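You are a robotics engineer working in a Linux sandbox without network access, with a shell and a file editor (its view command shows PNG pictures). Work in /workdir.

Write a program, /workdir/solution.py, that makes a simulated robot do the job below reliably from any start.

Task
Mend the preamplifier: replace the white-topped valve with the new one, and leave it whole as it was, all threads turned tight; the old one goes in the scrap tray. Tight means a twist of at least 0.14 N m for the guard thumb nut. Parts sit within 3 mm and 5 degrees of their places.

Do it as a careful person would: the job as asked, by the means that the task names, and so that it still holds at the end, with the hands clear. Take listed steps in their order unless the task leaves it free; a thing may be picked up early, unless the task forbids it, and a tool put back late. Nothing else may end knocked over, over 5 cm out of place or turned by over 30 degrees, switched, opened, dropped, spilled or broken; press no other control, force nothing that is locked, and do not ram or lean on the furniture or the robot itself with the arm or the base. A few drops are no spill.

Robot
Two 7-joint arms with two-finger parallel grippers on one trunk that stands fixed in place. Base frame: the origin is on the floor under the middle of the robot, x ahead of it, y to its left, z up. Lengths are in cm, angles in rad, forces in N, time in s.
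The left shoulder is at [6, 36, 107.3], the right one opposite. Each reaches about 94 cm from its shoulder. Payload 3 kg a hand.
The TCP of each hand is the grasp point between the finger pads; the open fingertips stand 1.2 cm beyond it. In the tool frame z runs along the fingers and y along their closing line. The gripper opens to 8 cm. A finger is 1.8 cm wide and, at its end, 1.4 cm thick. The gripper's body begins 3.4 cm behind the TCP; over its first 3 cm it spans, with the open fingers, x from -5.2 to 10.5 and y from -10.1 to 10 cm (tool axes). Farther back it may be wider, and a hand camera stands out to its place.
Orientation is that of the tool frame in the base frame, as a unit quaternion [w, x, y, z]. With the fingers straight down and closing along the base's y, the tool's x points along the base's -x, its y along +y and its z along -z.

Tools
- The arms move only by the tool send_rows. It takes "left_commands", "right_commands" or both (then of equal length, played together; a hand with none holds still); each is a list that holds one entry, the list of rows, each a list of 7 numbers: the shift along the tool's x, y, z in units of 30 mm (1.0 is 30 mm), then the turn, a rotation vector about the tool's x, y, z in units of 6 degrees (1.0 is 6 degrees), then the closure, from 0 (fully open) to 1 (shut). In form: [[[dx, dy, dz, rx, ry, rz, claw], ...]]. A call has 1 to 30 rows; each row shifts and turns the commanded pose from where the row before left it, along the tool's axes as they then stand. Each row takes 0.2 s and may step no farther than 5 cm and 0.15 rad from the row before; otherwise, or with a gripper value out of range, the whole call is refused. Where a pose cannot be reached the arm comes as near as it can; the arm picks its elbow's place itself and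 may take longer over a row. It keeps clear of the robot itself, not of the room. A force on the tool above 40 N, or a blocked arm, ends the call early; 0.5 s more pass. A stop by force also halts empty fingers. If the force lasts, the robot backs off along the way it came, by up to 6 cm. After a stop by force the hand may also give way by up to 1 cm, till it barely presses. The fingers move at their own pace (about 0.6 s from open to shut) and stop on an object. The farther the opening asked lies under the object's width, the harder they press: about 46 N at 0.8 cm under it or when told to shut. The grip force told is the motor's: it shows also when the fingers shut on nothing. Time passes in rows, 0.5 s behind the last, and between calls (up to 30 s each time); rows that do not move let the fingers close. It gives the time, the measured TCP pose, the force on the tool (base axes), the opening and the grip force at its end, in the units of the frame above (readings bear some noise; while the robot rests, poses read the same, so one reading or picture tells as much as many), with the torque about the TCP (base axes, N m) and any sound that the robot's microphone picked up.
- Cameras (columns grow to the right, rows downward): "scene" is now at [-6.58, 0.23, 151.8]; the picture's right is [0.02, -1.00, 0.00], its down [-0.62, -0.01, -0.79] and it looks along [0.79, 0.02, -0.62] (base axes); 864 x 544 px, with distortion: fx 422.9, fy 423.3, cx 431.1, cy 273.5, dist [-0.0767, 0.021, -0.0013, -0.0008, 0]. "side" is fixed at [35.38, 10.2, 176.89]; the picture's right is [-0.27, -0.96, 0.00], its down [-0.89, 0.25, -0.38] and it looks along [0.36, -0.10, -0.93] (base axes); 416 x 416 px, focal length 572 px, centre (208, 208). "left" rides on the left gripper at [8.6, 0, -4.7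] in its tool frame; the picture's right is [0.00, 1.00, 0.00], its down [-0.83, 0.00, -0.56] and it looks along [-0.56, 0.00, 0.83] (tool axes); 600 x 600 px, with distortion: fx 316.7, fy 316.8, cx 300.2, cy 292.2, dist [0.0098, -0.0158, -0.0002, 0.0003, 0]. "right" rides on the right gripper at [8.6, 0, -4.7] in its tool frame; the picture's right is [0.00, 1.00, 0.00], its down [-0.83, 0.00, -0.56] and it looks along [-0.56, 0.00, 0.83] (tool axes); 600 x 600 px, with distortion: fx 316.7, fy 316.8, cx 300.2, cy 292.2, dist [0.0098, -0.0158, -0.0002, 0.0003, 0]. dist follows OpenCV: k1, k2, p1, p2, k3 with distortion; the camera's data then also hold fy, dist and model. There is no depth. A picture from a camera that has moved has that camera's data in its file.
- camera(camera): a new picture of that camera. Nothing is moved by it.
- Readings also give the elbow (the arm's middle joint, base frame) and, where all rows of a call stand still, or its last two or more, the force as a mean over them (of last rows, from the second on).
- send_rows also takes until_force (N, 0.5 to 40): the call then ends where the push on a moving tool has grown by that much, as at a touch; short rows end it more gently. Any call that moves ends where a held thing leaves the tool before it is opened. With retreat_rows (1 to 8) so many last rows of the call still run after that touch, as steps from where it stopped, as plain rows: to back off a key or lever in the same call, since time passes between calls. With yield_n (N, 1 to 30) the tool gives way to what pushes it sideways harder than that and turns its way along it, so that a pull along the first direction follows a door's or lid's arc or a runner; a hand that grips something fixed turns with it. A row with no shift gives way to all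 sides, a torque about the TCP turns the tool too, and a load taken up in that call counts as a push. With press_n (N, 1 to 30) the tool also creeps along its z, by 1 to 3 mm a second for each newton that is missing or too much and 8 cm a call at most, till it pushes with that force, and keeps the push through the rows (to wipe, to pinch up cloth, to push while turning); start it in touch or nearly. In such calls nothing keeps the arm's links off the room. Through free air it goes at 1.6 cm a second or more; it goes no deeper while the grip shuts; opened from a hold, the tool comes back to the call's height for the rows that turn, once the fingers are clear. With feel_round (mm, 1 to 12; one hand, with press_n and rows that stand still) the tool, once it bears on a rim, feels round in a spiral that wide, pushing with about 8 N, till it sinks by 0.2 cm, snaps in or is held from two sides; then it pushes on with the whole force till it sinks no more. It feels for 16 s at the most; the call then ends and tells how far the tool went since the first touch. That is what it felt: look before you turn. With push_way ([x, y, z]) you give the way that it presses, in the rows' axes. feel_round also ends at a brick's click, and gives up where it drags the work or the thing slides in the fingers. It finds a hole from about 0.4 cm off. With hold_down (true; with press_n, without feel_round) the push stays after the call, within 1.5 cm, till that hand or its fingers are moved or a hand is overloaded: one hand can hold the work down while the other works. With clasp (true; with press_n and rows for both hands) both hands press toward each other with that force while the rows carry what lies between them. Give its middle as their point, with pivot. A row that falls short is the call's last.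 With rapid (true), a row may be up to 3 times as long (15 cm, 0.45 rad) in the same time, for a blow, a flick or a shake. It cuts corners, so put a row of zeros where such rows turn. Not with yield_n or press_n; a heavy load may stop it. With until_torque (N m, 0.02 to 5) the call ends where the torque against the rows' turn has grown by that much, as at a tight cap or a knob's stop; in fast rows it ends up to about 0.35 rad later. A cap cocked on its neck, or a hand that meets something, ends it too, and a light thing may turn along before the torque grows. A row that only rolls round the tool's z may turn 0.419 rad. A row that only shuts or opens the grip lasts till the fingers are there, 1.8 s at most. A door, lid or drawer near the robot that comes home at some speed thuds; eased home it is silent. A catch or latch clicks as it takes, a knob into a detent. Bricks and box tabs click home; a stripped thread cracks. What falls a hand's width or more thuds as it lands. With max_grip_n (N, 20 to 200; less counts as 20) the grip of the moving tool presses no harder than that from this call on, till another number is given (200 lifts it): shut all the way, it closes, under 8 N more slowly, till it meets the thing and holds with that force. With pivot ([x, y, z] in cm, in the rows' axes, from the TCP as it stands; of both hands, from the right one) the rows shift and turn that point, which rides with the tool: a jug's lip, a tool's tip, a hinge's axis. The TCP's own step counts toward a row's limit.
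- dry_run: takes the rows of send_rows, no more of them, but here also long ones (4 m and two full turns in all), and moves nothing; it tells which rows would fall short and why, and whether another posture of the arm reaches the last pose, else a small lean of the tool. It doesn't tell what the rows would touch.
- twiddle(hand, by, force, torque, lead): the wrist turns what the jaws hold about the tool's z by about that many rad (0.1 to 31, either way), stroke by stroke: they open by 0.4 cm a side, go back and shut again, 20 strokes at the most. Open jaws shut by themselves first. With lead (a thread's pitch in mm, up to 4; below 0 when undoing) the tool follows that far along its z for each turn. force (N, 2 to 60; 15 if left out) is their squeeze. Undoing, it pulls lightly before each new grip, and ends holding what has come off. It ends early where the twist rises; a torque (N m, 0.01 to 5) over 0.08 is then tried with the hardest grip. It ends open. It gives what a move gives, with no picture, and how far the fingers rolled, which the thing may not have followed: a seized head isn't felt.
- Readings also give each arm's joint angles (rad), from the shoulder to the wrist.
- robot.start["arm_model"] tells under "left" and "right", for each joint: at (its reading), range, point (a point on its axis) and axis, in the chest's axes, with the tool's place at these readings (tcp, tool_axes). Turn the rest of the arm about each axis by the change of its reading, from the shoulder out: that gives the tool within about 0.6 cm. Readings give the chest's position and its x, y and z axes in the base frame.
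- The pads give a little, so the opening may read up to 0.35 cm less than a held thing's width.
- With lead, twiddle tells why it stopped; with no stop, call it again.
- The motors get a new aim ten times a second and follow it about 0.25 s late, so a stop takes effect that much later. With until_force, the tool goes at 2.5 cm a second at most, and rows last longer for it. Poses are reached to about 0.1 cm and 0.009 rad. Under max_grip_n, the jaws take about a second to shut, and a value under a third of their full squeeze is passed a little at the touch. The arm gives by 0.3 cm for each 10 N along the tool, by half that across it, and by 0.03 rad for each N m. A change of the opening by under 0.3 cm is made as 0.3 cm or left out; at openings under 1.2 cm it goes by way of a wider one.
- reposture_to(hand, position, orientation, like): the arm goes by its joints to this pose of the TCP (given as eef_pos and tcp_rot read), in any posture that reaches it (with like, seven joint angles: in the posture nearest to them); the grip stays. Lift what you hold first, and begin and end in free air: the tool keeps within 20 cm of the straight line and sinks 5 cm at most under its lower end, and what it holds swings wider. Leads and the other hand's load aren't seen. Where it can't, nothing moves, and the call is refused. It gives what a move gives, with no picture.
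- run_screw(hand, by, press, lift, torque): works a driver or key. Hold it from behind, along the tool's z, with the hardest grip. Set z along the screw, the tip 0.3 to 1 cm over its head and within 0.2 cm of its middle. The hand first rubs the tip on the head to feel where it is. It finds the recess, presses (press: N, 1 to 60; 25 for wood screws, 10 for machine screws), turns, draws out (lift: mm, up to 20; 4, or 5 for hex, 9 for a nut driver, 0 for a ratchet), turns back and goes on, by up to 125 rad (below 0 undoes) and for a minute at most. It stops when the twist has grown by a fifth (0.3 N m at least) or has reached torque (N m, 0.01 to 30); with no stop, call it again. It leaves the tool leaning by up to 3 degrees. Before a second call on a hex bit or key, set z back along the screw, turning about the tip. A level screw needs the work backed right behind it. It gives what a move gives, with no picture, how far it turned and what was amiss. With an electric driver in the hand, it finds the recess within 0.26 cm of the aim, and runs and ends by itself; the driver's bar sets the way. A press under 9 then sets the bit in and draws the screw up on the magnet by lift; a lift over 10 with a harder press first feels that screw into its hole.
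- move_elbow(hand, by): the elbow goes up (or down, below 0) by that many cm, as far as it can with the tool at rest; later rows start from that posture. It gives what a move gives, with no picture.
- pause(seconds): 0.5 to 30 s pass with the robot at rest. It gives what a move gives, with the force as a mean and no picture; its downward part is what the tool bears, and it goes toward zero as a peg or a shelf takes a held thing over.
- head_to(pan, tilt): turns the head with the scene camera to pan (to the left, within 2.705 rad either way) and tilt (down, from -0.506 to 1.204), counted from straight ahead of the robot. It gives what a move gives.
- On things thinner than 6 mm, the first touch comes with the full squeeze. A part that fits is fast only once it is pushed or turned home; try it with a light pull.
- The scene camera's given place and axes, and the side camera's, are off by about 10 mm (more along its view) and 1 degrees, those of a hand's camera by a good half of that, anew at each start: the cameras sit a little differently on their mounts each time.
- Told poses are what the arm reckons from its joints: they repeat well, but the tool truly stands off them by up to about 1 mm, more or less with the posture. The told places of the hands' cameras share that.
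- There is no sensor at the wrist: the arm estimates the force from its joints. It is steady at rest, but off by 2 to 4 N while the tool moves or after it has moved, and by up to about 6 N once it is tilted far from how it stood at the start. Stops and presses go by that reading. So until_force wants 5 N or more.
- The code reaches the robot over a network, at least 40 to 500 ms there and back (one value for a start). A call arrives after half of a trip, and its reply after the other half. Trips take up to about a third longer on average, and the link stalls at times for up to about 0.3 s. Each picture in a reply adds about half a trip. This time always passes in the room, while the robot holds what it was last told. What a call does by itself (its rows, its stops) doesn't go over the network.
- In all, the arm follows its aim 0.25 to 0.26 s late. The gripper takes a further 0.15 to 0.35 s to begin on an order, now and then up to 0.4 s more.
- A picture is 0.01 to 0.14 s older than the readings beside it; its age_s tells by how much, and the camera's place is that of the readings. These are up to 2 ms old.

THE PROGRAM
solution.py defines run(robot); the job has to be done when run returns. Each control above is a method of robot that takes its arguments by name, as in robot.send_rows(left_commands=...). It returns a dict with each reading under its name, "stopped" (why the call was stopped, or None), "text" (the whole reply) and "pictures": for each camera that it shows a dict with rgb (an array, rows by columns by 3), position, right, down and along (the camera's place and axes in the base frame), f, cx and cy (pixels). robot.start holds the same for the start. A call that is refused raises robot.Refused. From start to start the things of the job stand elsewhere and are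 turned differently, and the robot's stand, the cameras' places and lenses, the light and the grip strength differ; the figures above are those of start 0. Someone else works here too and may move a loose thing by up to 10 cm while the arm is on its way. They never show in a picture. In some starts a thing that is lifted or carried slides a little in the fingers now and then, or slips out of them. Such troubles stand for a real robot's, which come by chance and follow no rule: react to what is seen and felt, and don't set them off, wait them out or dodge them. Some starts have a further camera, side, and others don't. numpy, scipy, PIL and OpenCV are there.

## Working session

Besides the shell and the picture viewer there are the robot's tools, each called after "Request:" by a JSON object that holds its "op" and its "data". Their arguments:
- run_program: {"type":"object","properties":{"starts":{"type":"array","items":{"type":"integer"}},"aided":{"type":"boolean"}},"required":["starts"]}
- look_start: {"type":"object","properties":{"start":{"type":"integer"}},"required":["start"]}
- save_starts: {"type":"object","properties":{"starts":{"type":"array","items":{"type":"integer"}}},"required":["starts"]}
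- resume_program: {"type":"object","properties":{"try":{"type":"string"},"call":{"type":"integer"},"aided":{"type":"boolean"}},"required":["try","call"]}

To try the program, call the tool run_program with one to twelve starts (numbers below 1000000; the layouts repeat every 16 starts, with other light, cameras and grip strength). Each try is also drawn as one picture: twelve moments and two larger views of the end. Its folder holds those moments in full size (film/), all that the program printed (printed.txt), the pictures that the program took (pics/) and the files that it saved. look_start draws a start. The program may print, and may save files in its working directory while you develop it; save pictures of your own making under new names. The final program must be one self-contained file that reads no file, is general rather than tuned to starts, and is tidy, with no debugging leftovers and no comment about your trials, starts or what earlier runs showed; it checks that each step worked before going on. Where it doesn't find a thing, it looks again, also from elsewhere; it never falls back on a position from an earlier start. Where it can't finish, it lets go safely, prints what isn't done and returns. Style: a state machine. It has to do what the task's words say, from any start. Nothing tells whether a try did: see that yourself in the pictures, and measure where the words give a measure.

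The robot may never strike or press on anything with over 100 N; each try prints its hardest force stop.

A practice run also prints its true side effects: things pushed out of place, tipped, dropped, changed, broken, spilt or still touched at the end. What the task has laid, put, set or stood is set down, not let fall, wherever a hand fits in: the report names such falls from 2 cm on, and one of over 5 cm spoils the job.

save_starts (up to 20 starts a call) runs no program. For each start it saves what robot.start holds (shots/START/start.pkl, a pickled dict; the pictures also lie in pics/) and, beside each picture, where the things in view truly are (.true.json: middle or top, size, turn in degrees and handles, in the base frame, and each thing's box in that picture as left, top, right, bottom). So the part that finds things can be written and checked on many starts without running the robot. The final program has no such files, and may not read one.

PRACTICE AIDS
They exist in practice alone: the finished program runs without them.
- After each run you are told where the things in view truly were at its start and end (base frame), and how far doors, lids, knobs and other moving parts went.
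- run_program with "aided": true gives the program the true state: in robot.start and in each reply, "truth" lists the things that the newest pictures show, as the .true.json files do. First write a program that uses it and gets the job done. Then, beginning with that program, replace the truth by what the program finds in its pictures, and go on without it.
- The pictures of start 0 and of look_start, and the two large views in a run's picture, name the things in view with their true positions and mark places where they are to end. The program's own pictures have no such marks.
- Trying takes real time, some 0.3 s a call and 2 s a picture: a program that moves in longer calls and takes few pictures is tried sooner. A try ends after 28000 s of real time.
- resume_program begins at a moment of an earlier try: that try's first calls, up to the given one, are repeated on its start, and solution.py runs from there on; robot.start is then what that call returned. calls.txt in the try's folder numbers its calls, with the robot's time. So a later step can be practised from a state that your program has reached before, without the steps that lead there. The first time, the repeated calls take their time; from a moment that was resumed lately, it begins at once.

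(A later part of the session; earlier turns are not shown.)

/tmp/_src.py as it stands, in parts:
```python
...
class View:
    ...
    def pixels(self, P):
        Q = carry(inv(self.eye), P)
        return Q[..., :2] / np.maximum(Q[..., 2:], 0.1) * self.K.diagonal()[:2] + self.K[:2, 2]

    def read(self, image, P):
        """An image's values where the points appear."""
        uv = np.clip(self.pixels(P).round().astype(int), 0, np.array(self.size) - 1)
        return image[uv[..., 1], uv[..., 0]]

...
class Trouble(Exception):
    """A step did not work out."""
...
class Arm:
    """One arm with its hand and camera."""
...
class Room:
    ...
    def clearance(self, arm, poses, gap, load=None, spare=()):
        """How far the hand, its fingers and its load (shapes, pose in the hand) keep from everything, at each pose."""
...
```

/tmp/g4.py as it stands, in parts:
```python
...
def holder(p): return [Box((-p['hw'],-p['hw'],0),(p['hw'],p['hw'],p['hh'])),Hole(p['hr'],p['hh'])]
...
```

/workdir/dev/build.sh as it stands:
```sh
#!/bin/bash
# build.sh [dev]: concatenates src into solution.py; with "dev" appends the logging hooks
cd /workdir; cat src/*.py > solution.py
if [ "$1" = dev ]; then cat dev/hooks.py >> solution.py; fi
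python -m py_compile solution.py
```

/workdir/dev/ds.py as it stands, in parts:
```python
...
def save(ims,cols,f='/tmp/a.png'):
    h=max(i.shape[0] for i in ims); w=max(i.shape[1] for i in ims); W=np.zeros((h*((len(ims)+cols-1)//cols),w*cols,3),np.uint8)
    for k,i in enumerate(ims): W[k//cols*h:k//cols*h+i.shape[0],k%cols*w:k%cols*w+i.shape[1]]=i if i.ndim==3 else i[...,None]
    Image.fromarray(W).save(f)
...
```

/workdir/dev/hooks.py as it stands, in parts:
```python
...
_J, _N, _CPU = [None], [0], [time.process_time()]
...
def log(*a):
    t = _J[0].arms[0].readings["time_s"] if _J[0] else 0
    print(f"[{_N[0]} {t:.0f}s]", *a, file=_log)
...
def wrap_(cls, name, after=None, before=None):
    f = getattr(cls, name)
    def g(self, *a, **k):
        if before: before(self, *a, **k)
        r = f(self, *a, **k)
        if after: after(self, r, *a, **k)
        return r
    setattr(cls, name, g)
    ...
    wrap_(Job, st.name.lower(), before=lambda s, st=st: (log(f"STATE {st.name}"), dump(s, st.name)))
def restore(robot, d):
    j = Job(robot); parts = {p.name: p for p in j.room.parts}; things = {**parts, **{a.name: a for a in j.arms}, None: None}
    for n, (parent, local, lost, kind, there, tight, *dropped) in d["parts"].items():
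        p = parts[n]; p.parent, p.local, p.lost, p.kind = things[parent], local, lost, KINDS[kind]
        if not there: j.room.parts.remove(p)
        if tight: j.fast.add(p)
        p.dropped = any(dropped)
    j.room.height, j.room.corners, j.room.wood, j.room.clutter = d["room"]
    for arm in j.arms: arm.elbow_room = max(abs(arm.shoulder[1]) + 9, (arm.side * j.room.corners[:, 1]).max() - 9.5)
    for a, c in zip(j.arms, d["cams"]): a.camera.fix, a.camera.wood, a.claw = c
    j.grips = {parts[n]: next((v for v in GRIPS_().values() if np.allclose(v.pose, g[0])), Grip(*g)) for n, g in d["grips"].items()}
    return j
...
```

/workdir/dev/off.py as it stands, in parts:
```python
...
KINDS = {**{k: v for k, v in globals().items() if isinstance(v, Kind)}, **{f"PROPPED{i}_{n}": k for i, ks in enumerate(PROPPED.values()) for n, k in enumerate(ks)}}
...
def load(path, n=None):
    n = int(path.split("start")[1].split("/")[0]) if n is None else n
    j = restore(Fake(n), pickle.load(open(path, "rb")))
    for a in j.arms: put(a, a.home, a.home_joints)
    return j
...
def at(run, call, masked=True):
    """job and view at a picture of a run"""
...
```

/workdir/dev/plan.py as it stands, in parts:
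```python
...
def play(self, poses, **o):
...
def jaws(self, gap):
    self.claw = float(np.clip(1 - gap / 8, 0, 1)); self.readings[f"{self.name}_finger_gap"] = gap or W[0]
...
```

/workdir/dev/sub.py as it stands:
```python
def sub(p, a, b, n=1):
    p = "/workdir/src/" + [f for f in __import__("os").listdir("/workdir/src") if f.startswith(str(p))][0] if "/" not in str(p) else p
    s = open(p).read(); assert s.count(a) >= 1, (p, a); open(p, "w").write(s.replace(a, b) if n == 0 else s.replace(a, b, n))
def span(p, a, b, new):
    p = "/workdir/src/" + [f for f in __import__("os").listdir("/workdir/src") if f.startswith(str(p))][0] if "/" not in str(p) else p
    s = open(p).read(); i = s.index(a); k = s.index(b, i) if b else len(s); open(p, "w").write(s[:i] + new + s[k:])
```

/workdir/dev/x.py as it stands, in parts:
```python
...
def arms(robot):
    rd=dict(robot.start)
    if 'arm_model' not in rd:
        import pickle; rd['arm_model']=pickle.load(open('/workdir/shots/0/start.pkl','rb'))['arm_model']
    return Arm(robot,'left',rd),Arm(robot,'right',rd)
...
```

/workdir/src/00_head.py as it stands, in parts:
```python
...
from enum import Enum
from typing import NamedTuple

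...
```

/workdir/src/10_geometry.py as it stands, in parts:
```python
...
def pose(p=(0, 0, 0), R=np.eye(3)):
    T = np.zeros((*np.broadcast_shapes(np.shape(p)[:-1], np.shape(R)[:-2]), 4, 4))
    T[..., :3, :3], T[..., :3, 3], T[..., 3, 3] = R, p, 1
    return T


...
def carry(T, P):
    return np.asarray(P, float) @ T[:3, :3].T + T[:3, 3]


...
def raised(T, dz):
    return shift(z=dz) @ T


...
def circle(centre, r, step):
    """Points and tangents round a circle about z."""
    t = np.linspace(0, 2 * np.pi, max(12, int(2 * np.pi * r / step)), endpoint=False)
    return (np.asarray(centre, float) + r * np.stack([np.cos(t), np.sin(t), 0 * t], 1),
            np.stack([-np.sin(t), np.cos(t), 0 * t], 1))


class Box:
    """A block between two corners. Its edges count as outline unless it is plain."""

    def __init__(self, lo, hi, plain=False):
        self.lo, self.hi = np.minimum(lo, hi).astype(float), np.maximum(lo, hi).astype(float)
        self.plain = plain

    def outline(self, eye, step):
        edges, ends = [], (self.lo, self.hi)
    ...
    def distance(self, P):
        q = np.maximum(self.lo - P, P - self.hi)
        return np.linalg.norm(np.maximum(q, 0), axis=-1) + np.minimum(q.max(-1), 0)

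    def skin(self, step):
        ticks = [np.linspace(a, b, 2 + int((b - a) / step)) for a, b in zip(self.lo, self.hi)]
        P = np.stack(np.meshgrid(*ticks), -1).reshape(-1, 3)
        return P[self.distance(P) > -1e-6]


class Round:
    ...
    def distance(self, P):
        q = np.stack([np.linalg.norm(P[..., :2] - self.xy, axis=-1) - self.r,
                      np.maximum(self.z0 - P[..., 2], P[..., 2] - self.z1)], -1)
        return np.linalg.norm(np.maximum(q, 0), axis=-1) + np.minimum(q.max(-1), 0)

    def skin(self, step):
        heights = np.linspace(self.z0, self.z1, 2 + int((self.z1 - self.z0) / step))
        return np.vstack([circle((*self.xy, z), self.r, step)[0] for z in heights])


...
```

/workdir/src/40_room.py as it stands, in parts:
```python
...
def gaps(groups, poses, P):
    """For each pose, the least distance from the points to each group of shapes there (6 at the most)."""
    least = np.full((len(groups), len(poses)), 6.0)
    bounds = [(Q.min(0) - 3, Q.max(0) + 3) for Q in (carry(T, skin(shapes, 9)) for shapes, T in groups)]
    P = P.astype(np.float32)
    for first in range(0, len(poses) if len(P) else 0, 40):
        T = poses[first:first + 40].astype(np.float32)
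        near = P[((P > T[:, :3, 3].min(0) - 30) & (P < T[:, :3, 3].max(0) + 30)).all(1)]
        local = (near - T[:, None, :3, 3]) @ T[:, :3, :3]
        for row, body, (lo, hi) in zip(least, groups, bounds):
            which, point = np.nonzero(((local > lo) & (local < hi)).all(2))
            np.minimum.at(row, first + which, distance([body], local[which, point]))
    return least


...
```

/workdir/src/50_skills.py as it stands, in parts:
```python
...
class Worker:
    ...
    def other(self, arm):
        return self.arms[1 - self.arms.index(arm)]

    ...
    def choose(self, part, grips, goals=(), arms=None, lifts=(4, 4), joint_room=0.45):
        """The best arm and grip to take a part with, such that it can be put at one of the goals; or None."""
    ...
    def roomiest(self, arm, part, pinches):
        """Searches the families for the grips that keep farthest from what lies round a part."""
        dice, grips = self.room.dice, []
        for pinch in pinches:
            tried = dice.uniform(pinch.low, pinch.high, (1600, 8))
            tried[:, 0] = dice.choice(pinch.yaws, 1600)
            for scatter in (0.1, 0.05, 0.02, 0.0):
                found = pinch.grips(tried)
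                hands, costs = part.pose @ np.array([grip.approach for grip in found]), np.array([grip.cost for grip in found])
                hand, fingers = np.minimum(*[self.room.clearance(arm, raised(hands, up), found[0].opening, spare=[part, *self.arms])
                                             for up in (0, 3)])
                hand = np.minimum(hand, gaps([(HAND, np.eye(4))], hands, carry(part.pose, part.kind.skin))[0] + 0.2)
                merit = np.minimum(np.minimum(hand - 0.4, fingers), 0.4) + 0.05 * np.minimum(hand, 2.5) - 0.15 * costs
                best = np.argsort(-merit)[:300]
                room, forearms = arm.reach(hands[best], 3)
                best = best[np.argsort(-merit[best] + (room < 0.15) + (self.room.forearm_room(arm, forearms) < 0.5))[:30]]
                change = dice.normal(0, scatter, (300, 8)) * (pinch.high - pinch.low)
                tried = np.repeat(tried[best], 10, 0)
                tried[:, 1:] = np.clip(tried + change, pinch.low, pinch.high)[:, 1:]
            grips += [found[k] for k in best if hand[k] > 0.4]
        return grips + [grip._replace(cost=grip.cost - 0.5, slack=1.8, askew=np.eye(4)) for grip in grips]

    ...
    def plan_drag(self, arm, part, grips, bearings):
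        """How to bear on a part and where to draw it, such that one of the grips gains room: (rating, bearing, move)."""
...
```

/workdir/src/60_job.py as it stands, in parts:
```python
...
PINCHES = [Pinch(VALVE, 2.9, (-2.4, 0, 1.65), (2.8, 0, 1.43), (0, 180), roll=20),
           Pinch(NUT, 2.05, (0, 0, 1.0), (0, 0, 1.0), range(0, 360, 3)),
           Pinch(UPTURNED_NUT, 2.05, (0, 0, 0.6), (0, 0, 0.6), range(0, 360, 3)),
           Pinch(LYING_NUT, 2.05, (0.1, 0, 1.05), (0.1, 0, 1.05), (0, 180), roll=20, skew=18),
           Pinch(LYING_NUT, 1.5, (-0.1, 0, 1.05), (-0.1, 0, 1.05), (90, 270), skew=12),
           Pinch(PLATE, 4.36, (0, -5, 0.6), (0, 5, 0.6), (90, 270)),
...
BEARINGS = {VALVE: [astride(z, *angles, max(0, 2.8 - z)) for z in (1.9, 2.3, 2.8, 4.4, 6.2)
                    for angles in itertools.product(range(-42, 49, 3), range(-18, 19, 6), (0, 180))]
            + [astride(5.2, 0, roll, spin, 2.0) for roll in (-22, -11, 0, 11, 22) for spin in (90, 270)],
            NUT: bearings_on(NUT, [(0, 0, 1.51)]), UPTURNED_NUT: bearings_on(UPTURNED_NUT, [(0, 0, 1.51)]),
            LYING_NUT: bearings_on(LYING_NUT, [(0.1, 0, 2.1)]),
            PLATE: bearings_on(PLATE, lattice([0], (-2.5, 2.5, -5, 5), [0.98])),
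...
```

```bash
cd /workdir && cat > /tmp/e.py <<'E'
exec(open('/workdir/dev/sub.py').read())
sub(60,'(0, 0, 1.0), range(0, 360, 3)),','(0, 0, 1.0), range(0, 360, 3), roll=15),')
sub(60,'(0, 0, 0.6), range(0, 360, 3)),','(0, 0, 0.6), range(0, 360, 3), roll=15),')
sub(60,'(90, 270), skew=12),','(90, 270), roll=12, skew=12),')
E
python3 /tmp/e.py; cat > /tmp/t.py <<'E'
exec(open('/workdir/dev/off.py').read())
import time,cProfile,pstats
for f in sorted(glob.glob('/tmp/none_*.pkl')):
    n,ps,name=pickle.load(open(f,'rb')); j=load(f'/workdir/dev/st/{n}.pkl',n); d={p.name:p for p in j.room.parts}
    for k,p in d.items():
        if k in ps: p.parent,p.local,p.kind=d.get(ps[k][0]),ps[k][1],KINDS[ps[k][2]]
        else: j.room.parts.remove(p)
    part=d[name]; P=[p for p in PINCHES if p.kind is part.kind]; t=time.process_time()
    if 'none_4' in f: pr=cProfile.Profile(); pr.enable()
    r=j.choose(part,j.roomiest(j.arms[0],part,P),arms=[j.arms[0]],lifts=(3,0)); t1=time.process_time()
    r2=j.plan_drag(j.arms[0],part,[g for p in P for g in p.samples],BEARINGS.get(part.kind,[]))[0]
    if 'none_4' in f: pr.disable()
    print(f,name,(part.middle-j.amp.pose[:3,3]),r is not None,r2,round(t1-t,1),round(time.process_time()-t1,1),'holder',j.holder.middle-j.amp.pose[:3,3])
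pstats.Stats(pr).sort_stats('cumtime').print_stats(12)
E
OMP_NUM_THREADS=1 python3 /tmp/t.py | cut -c1-150
```

```text
/tmp/none_0_58.pkl left nut [6.14 6.93 5.31] True -inf 5.5 0.1 holder [ 2.37 13.8   2.  ]
/tmp/none_10_123.pkl left nut [2.76 3.13 5.51] False -inf 12.7 0.1 holder [ 1.55 15.07  2.  ]
/tmp/none_12_192.pkl left nut [3.62 9.28 0.85] False -inf 6.4 0.1 holder [ 1.26 13.77  2.  ]
/tmp/none_12_200.pkl left nut [ 4.16 10.59  0.85] False -inf 6.3 0.1 holder [ 1.26 13.77  2.  ]
/tmp/none_12_210.pkl left nut [2.49 4.96 5.51] False -inf 12.2 0.1 holder [ 1.26 13.77  2.  ]
/tmp/none_2_116.pkl guard plate [ 7.23 31.59  0.5 ] False -inf 3.2 0.1 holder [-1.5  18.64  2.  ]
/tmp/none_2_139.pkl left nut [ 7.2  36.91  0.85] False -inf 2.4 0.0 holder [-1.5  18.64  2.  ]
/tmp/none_2_140.pkl left nut [-2.37  9.4   1.05] False -inf 9.8 0.1 holder [-1.5  18.64  2.  ]
/tmp/none_4_194.pkl left nut [3.23 9.04 0.85] False -inf 6.5 0.1 holder [ 2.   13.33  2.  ]
/tmp/none_8_38.pkl guard plate [ 7.14 36.91  0.5 ] False -inf 2.6 0.1 holder [ 2.91 14.36  2.  ]
/tmp/none_8_62.pkl left nut [1.03 4.44 5.51] False -inf 10.9 0.1 holder [ 2.91 14.36  2.  ]
         154326 function calls (154200 primitive calls) in 6.590 seconds

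   Ordered by: cumulative time
   List reduced from 206 to 12 due to restriction <12>

   ncalls  tottime  percall  cumtime  percall filename:lineno(function)
        1    0.002    0.002    6.453    6.453 /tmp/_src.py:1427(roomiest)
       17    0.015    0.001    6.448    0.379 /tmp/_src.py:996(clearance)
       21    1.023    0.049    6.426    0.306 /tmp/_src.py:912(gaps)
      328    0.024    0.000    4.324    0.013 /tmp/_src.py:239(distance)
     7095    4.095    0.001    4.095    0.001 {method 'reduce' of 'numpy.ufunc' objects}
     2190    0.652    0.000    3.104    0.001 /tmp/_src.py:137(distance)
     3074    0.002    0.000    2.174    0.001 {method 'max' of 'numpy.ndarray' objects}
      392    0.176    0.000    1.101    0.003 /tmp/_src.py:174(distance)
      524    0.001    0.000    0.873    0.002 {method 'all' of 'numpy.ndarray' objects}
```

```bash
cd /workdir && cat > /tmp/e.py <<'E'
exec(open('/workdir/dev/sub.py').read())
sub(10,'''class Box:''','''def outside(*excess):
    """The signed distance from a solid, given how far points lie beyond its faces in directions square to each other."""
    return np.sqrt(sum(np.maximum(e, 0) ** 2 for e in excess)) + np.minimum(reduce(np.maximum, excess), 0)


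class Box:''')
sub(10,'''        q = np.maximum(self.lo - P, P - self.hi)
        return np.linalg.norm(np.maximum(q, 0), axis=-1) + np.minimum(q.max(-1), 0)
''','''        return outside(*(np.maximum(lo - P[..., k], P[..., k] - hi) for k, (lo, hi) in enumerate(zip(self.lo, self.hi))))
''')
sub(10,'''        q = np.stack([np.linalg.norm(P[..., :2] - self.xy, axis=-1) - self.r,
                      np.maximum(self.z0 - P[..., 2], P[..., 2] - self.z1)], -1)
        return np.linalg.norm(np.maximum(q, 0), axis=-1) + np.minimum(q.max(-1), 0)
''','''        return outside(np.sqrt(P[..., 0] ** 2 + (P[..., 1] - self.xy[1]) ** 2) - self.r,
                       np.maximum(self.z0 - P[..., 2], P[..., 2] - self.z1))
''')
sub('00','from typing','from functools import reduce\nfrom typing')
sub(40,'''        local = (near - T[:, None, :3, 3]) @ T[:, :3, :3]
        for row, body, (lo, hi) in zip(least, groups, bounds):
            which, point = np.nonzero(((local > lo) & (local < hi)).all(2))
            np.minimum.at(row, first + which, distance([body], local[which, point]))
''','''        local = T[:, :3, :3].swapaxes(1, 2) @ (near.T - T[:, :3, 3:])
        for row, body, (lo, hi) in zip(least, groups, bounds):
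            which, point = np.nonzero(((local > lo) & (local < hi)).all(1))
            np.minimum.at(row, first + which, distance([body], local[which, :, point]))
''')
sub(40,'''    bounds = [(Q.min(0) - 3, Q.max(0) + 3) for Q in (carry(T, skin(shapes, 9)) for shapes, T in groups)]
''','''    corners = [carry(T, skin(shapes, 9))[..., None].astype(np.float32) for shapes, T in groups]
    bounds = [(Q.min(0) - 3, Q.max(0) + 3) for Q in corners]
''')
sub(50,'''                hand, fingers = np.minimum(*[self.room.clearance(arm, raised(hands, up), found[0].opening, spare=[part, *self.arms])
                                             for up in (0, 3)])
''','''                free = lambda poses: self.room.clearance(arm, poses, found[0].opening, spare=[part, *self.arms])
                hand, fingers = np.minimum(free(hands), free(raised(hands, 3)))
''')
E
python3 /tmp/e.py; OMP_NUM_THREADS=1 python3 /tmp/t.py | cut -c1-150
```

```text
/tmp/none_0_58.pkl left nut [6.14 6.93 5.31] True -inf 1.1 0.0 holder [ 2.37 13.8   2.  ]
/tmp/none_10_123.pkl left nut [2.76 3.13 5.51] False -inf 2.5 0.0 holder [ 1.55 15.07  2.  ]
/tmp/none_12_192.pkl left nut [3.62 9.28 0.85] False -inf 1.3 0.0 holder [ 1.26 13.77  2.  ]
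/tmp/none_12_200.pkl left nut [ 4.16 10.59  0.85] False -inf 1.2 0.0 holder [ 1.26 13.77  2.  ]
/tmp/none_12_210.pkl left nut [2.49 4.96 5.51] False -inf 2.6 0.0 holder [ 1.26 13.77  2.  ]
/tmp/none_2_116.pkl guard plate [ 7.23 31.59  0.5 ] False -inf 0.7 0.0 holder [-1.5  18.64  2.  ]
/tmp/none_2_139.pkl left nut [ 7.2  36.91  0.85] False -inf 0.6 0.0 holder [-1.5  18.64  2.  ]
/tmp/none_2_140.pkl left nut [-2.37  9.4   1.05] False -inf 2.1 0.0 holder [-1.5  18.64  2.  ]
/tmp/none_4_194.pkl left nut [3.23 9.04 0.85] False -inf 1.4 0.0 holder [ 2.   13.33  2.  ]
/tmp/none_8_38.pkl guard plate [ 7.14 36.91  0.5 ] False -inf 0.6 0.0 holder [ 2.91 14.36  2.  ]
/tmp/none_8_62.pkl left nut [1.03 4.44 5.51] False -inf 2.3 0.0 holder [ 2.91 14.36  2.  ]
         145829 function calls (145703 primitive calls) in 1.424 seconds

   Ordered by: cumulative time
   List reduced from 211 to 12 due to restriction <12>

   ncalls  tottime  percall  cumtime  percall filename:lineno(function)
        1    0.002    0.002    1.379    1.379 /tmp/_src.py:1432(roomiest)
       17    0.018    0.001    1.284    0.076 /tmp/_src.py:1001(clearance)
       21    0.348    0.017    1.257    0.060 /tmp/_src.py:916(gaps)
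        8    0.000    0.000    1.241    0.155 /tmp/_src.py:1441(<lambda>)
      328    0.020    0.000    0.666    0.002 /tmp/_src.py:243(distance)
     2190    0.005    0.000    0.448    0.000 /tmp/_src.py:143(distance)
     2582    0.128    0.000    0.331    0.000 /tmp/_src.py:113(outside)
     8760    0.172    0.000    0.172    0.000 /tmp/_src.py:144(<genexpr>)
     2582    0.035    0.000    0.171    0.000 {built-in method builtins.sum}
      331    0.138    0.000    0.138    0.000 {method 'nonzero' of 'numpy.ndarray' objects}
```

```bash
cd /workdir && cat > /tmp/t.py <<'E'
exec(open('/workdir/dev/off.py').read())
ims=[]
for r,c in (('038_start63',260),('038_start58',236),('038_start58',240)):
    j,arm,v=at(r,c); im=np.clip(v.rgb*1.3,0,255).astype(np.uint8); ims.append(im.copy())
    C=j.room.clutter; C=C[C[:,1]-j.amp.pose[1,3]>23]
    for p,z in zip(v.pixels(C),C[:,2]): cv2.circle(im,tuple(p.astype(int).tolist()),1,(255,0,0) if z<86 else (255,255,0) if z<92 else (0,0,255),-1)
    ims.append(im)
C=C-j.amp.pose[:3,3]; C=C[C[:,1]<52]
for z in range(2,26,3): s=C[np.abs(C[:,2]-z)<1.5]; print(z,len(s),np.percentile(s[:,0],(0,2,10,50)) if len(s) else '', np.percentile(s[:,1],(2,98)) if len(s) else '')
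save(ims[::2]+ims[1::2],3)
E
OMP_NUM_THREADS=1 python3 /tmp/t.py
```

```text
2 58 [12.52 12.68 12.98 14.58] [24.46 41.52]
5 83 [10.08 10.82 11.56 13.24] [32.46 42.7 ]
8 148 [ 9.43 10.59 11.51 13.69] [25.1  42.46]
11 200 [ 7.81  8.6  11.59 17.89] [23.42 45.65]
14 431 [ 7.65  8.24  9.3  16.06] [24.24 46.46]
17 309 [ 8.01  9.38 12.4  18.76] [23.47 43.81]
20 145 [10.38 11.48 15.55 32.97] [23.2  43.35]
23 113 [15.92 15.99 25.03 33.87] [23.14 41.19]
```

View /tmp/a.png

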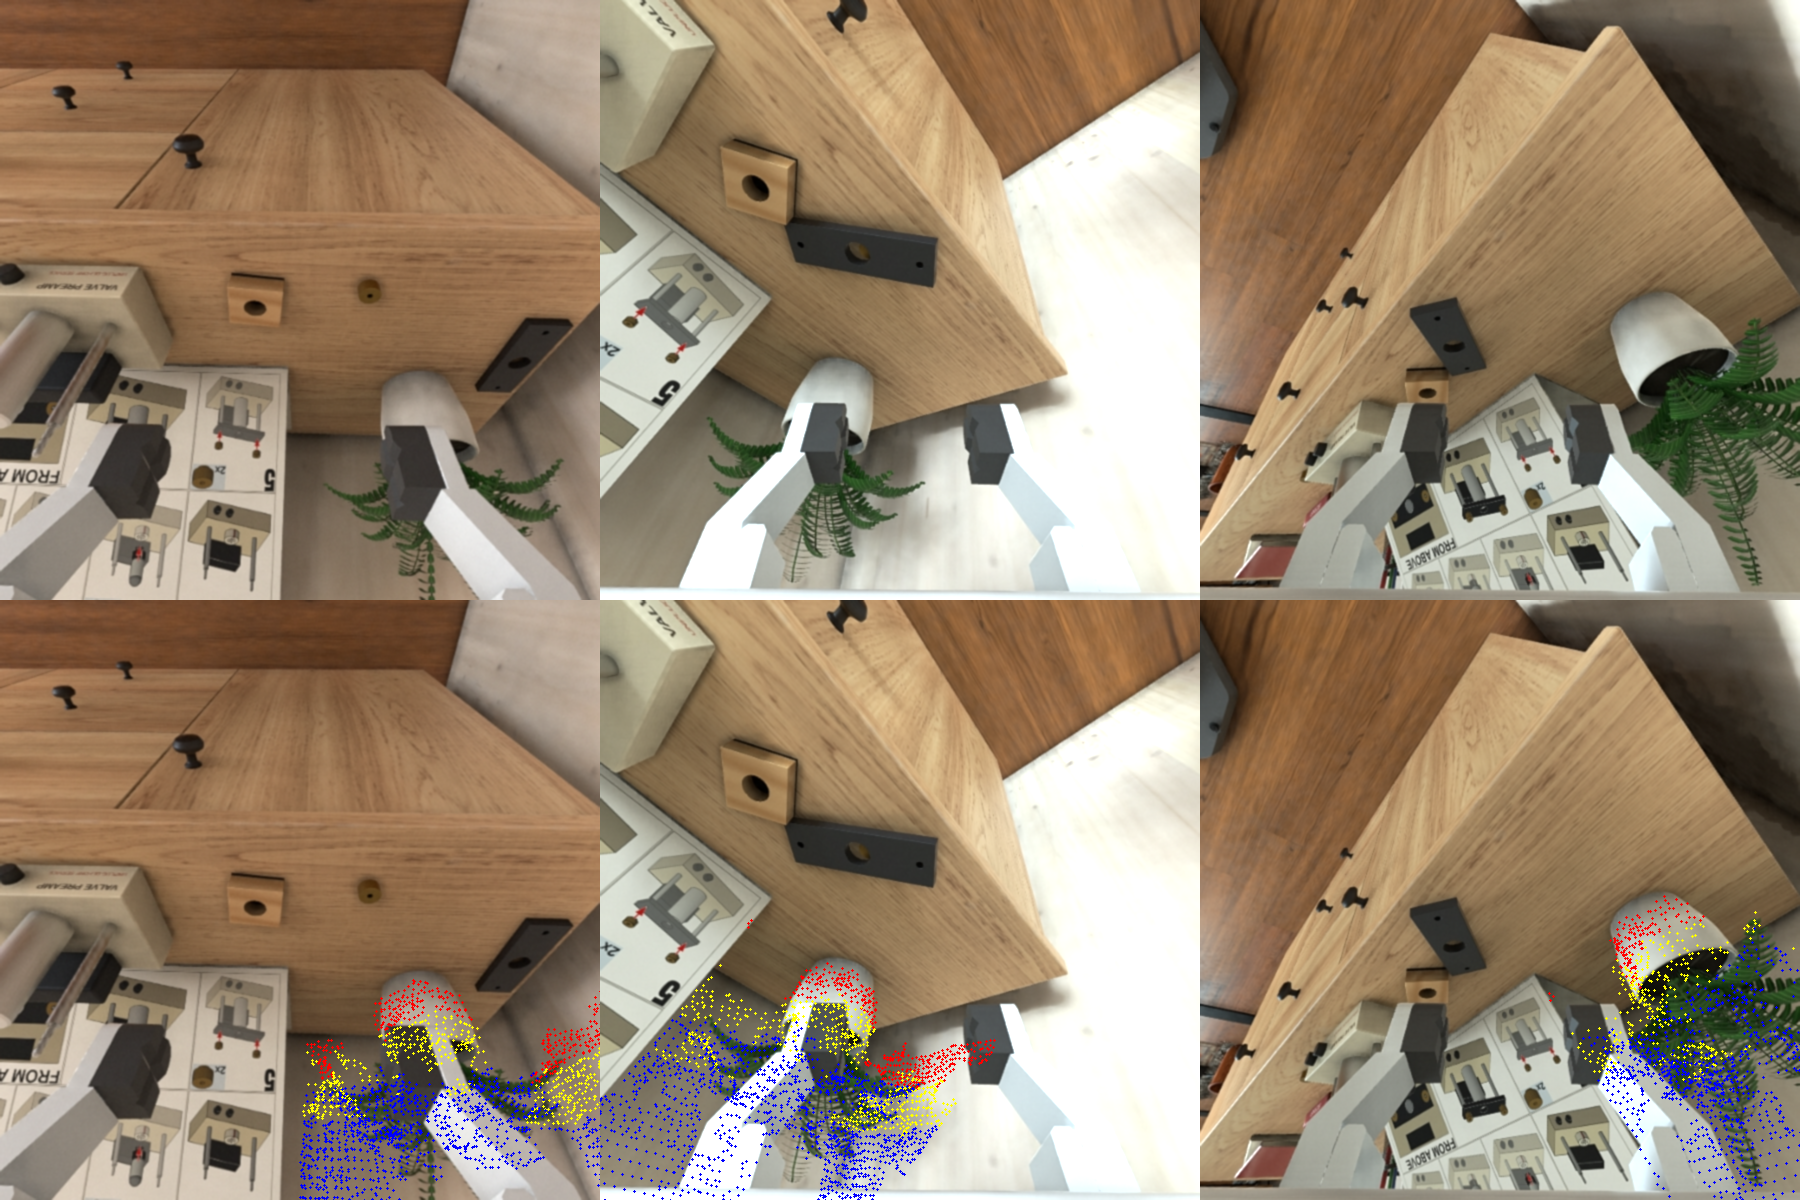

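```bash
cd /workdir && python3 - <<'E'
s=open('dev/hooks.py').read()
s=s.replace('def restore(robot, d):','''_INJ = eval(open("/workdir/dev/inject.txt").read()); _done = set(); _follow = Arm.follow; _state = [None]; _rng = np.random.default_rng(int(time.time() * 1000) % 2**31)
def follow(s, poses):
    part = _J[0].room.load(s)
    if part and (_state[0], part.name) not in _done and len(poses) > 6:
        _done.add((_state[0], part.name))
        if _rng.random() < _INJ.get(part.name.split()[-1], 0):
            k = int(_rng.integers(1, len(poses) - 4)); _follow(s, poses[:k])
            s.claw = 1 - (s.gap + 1.2) / 8; s.play(poses[k:k + 4]); log(f"INJECT drop {part.name} near {part.middle - _J[0].amp.pose[:3, 3]}"); s.jaws(0)
            raise Trouble("injected drop")
    _follow(s, poses)
Arm.follow = follow
for st in list(State)[:-1]:
    wrap_(Job, st.name.lower(), before=lambda s, st=st: _state.__setitem__(0, st))
wrap_(Worker, "drag", before=lambda s, part, *a: log(f"  DRAG {part.name} at {part.middle - s.amp.pose[:3, 3]}"))
def restore(robot, d):''')
open('dev/hooks.py','w').write(s)
E
echo "{'nut':0.35,'plate':0.35,'shield':0.35,'valve':0.3}" > dev/inject.txt
(OMP_NUM_THREADS=1 timeout 570 python3 dev/plan.py "range(0,8)" > /tmp/m1.txt 2>&1 & OMP_NUM_THREADS=1 timeout 570 python3 dev/plan.py "range(8,16)" > /tmp/m2.txt 2>&1; wait); cat /tmp/m1.txt /tmp/m2.txt | cut -c1-330; dev/build.sh dev
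```

```text
0 cpu 9 t 319 Vh[-4,6,-1] l:new l:left@[-2,23] r:right@[0,-37] l:guard@[0,31] l:shield@[-2,39] r:old elb l:new l:shield Vp[-5,0,0] l:guard 
1 cpu 7 t 296 Vh[-5,9,0] l:new l:left@[0,27] l:right@[-2,-19] l:guard@[-2,41] l:shield@[4,-15] repost r:old elb elb l:new l:shield Vp[-5,0,0] l:guard repost 
2 cpu 15 t 347 l:new@[1,28] Vh[-4,6,0] l:new l:left@[-2,34] r:right@[6,-42] l:guard@[0,44] l:shield@[0,28] r:old elb l:new l:shield Vp[-5,0,0] l:guard 
3 cpu 8 t 303 Vh[-8,3,0] l:new l:left@[-2,21] l:right@[-2,27] l:guard@[0,35] l:shield@[-2,-15] repost r:old elb l:new l:shield Vp[-5,0,0] l:guard 
4 cpu 9 t 316 elb Vh[-4,6,0] l:new l:left@[-2,22] r:right@[0,-36] l:guard@[0,30] l:shield@[4,22] r:old elb l:new l:shield Vp[-5,0,0] l:guard 
5 cpu 10 t 328 l:new@[3,24] Vh[-6,3,-1] l:new l:left@[0,28] l:right@[-2,-16] l:guard@[0,44] l:shield@[6,22] repost r:old elb l:new l:shield Vp[-5,0,0] l:guard 
6 cpu 11 t 333 r:new@[2,-21] elb l:new l:left@[-2,27] l:right@[-2,-21] l:guard@[0,35] l:shield@[-2,-15] r:old l:new l:shield Vp[-5,0,0] l:guard 
7 cpu 13 t 304 Vh[-5,7,0] l:new l:left@[0,23] l:right@[-2,-19] l:guard@[2,31] l:shield@[4,-15] repost r:old elb elb l:new l:shield Vp[-5,0,0] l:guard 
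8 cpu 9 t 320 l:new@[1,24] Vh[-6,3,-1] l:new l:left@[0,28] l:right@[-2,-18] l:guard@[0,36] l:shield@[-2,22] repost r:old elb l:new l:shield Vp[-5,0,0] l:guard 
9 cpu 13 t 341 l:new@[0,26] Vh[-6,8,0] l:new l:left@[0,26] r:right@[8,-38] l:guard@[0,34] l:shield@[6,22] repost r:old elb l:new l:shield Vp[-5,0,0] l:guard 
10 cpu 12 t 328 l:new@[1,23] elb Vh[-4,6,0] l:new l:left@[0,25] l:right@[-2,-17] l:guard@[0,33] l:shield@[-2,43] r:old elb l:new l:shield Vp[-5,0,0] l:guard 
11 cpu 24 t 307 l:new@[1,25] l:new WRIGGLE l:left@[-2,23] l:right@[-2,-21] l:guard@[2,31] l:shield@[-2,-15] repost r:old elb l:new l:shield Vp[-5,0,0] l:guard 
      1x Trying to undo the thumb nuts: the left arm has no free way
12 cpu 8 t 301 l:new l:left@[-2,24] l:right@[-2,30] l:guard@[2,48] l:shield@[-2,38] repost r:old elb l:new l:shield Vp[-5,0,0] l:guard 
13 cpu 10 t 297 Vh[-7,7,-1] l:new l:left@[-2,28] l:right@[-2,-20] l:guard@[0,36] l:shield@[-2,-14] r:old elb nogaze130 l:new l:shield Vp[-5,0,0] l:guard 
14 cpu 6 t 294 elb Vh[-3,7,0] l:new l:left@[0,29] l:right@[-2,35] l:guard@[0,43] l:shield@[-2,23] r:old elb l:new l:shield Vp[-5,0,0] l:guard 
15 cpu 11 t 349 l:new@[0,30] Vh[-4,9,0] l:new l:left@[0,28] elb repost r:right@[6,-36] l:guard@[0,36] l:shield@[-2,46] r:old elb l:new l:shield Vp[-5,0,0] l:guard repost 
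```

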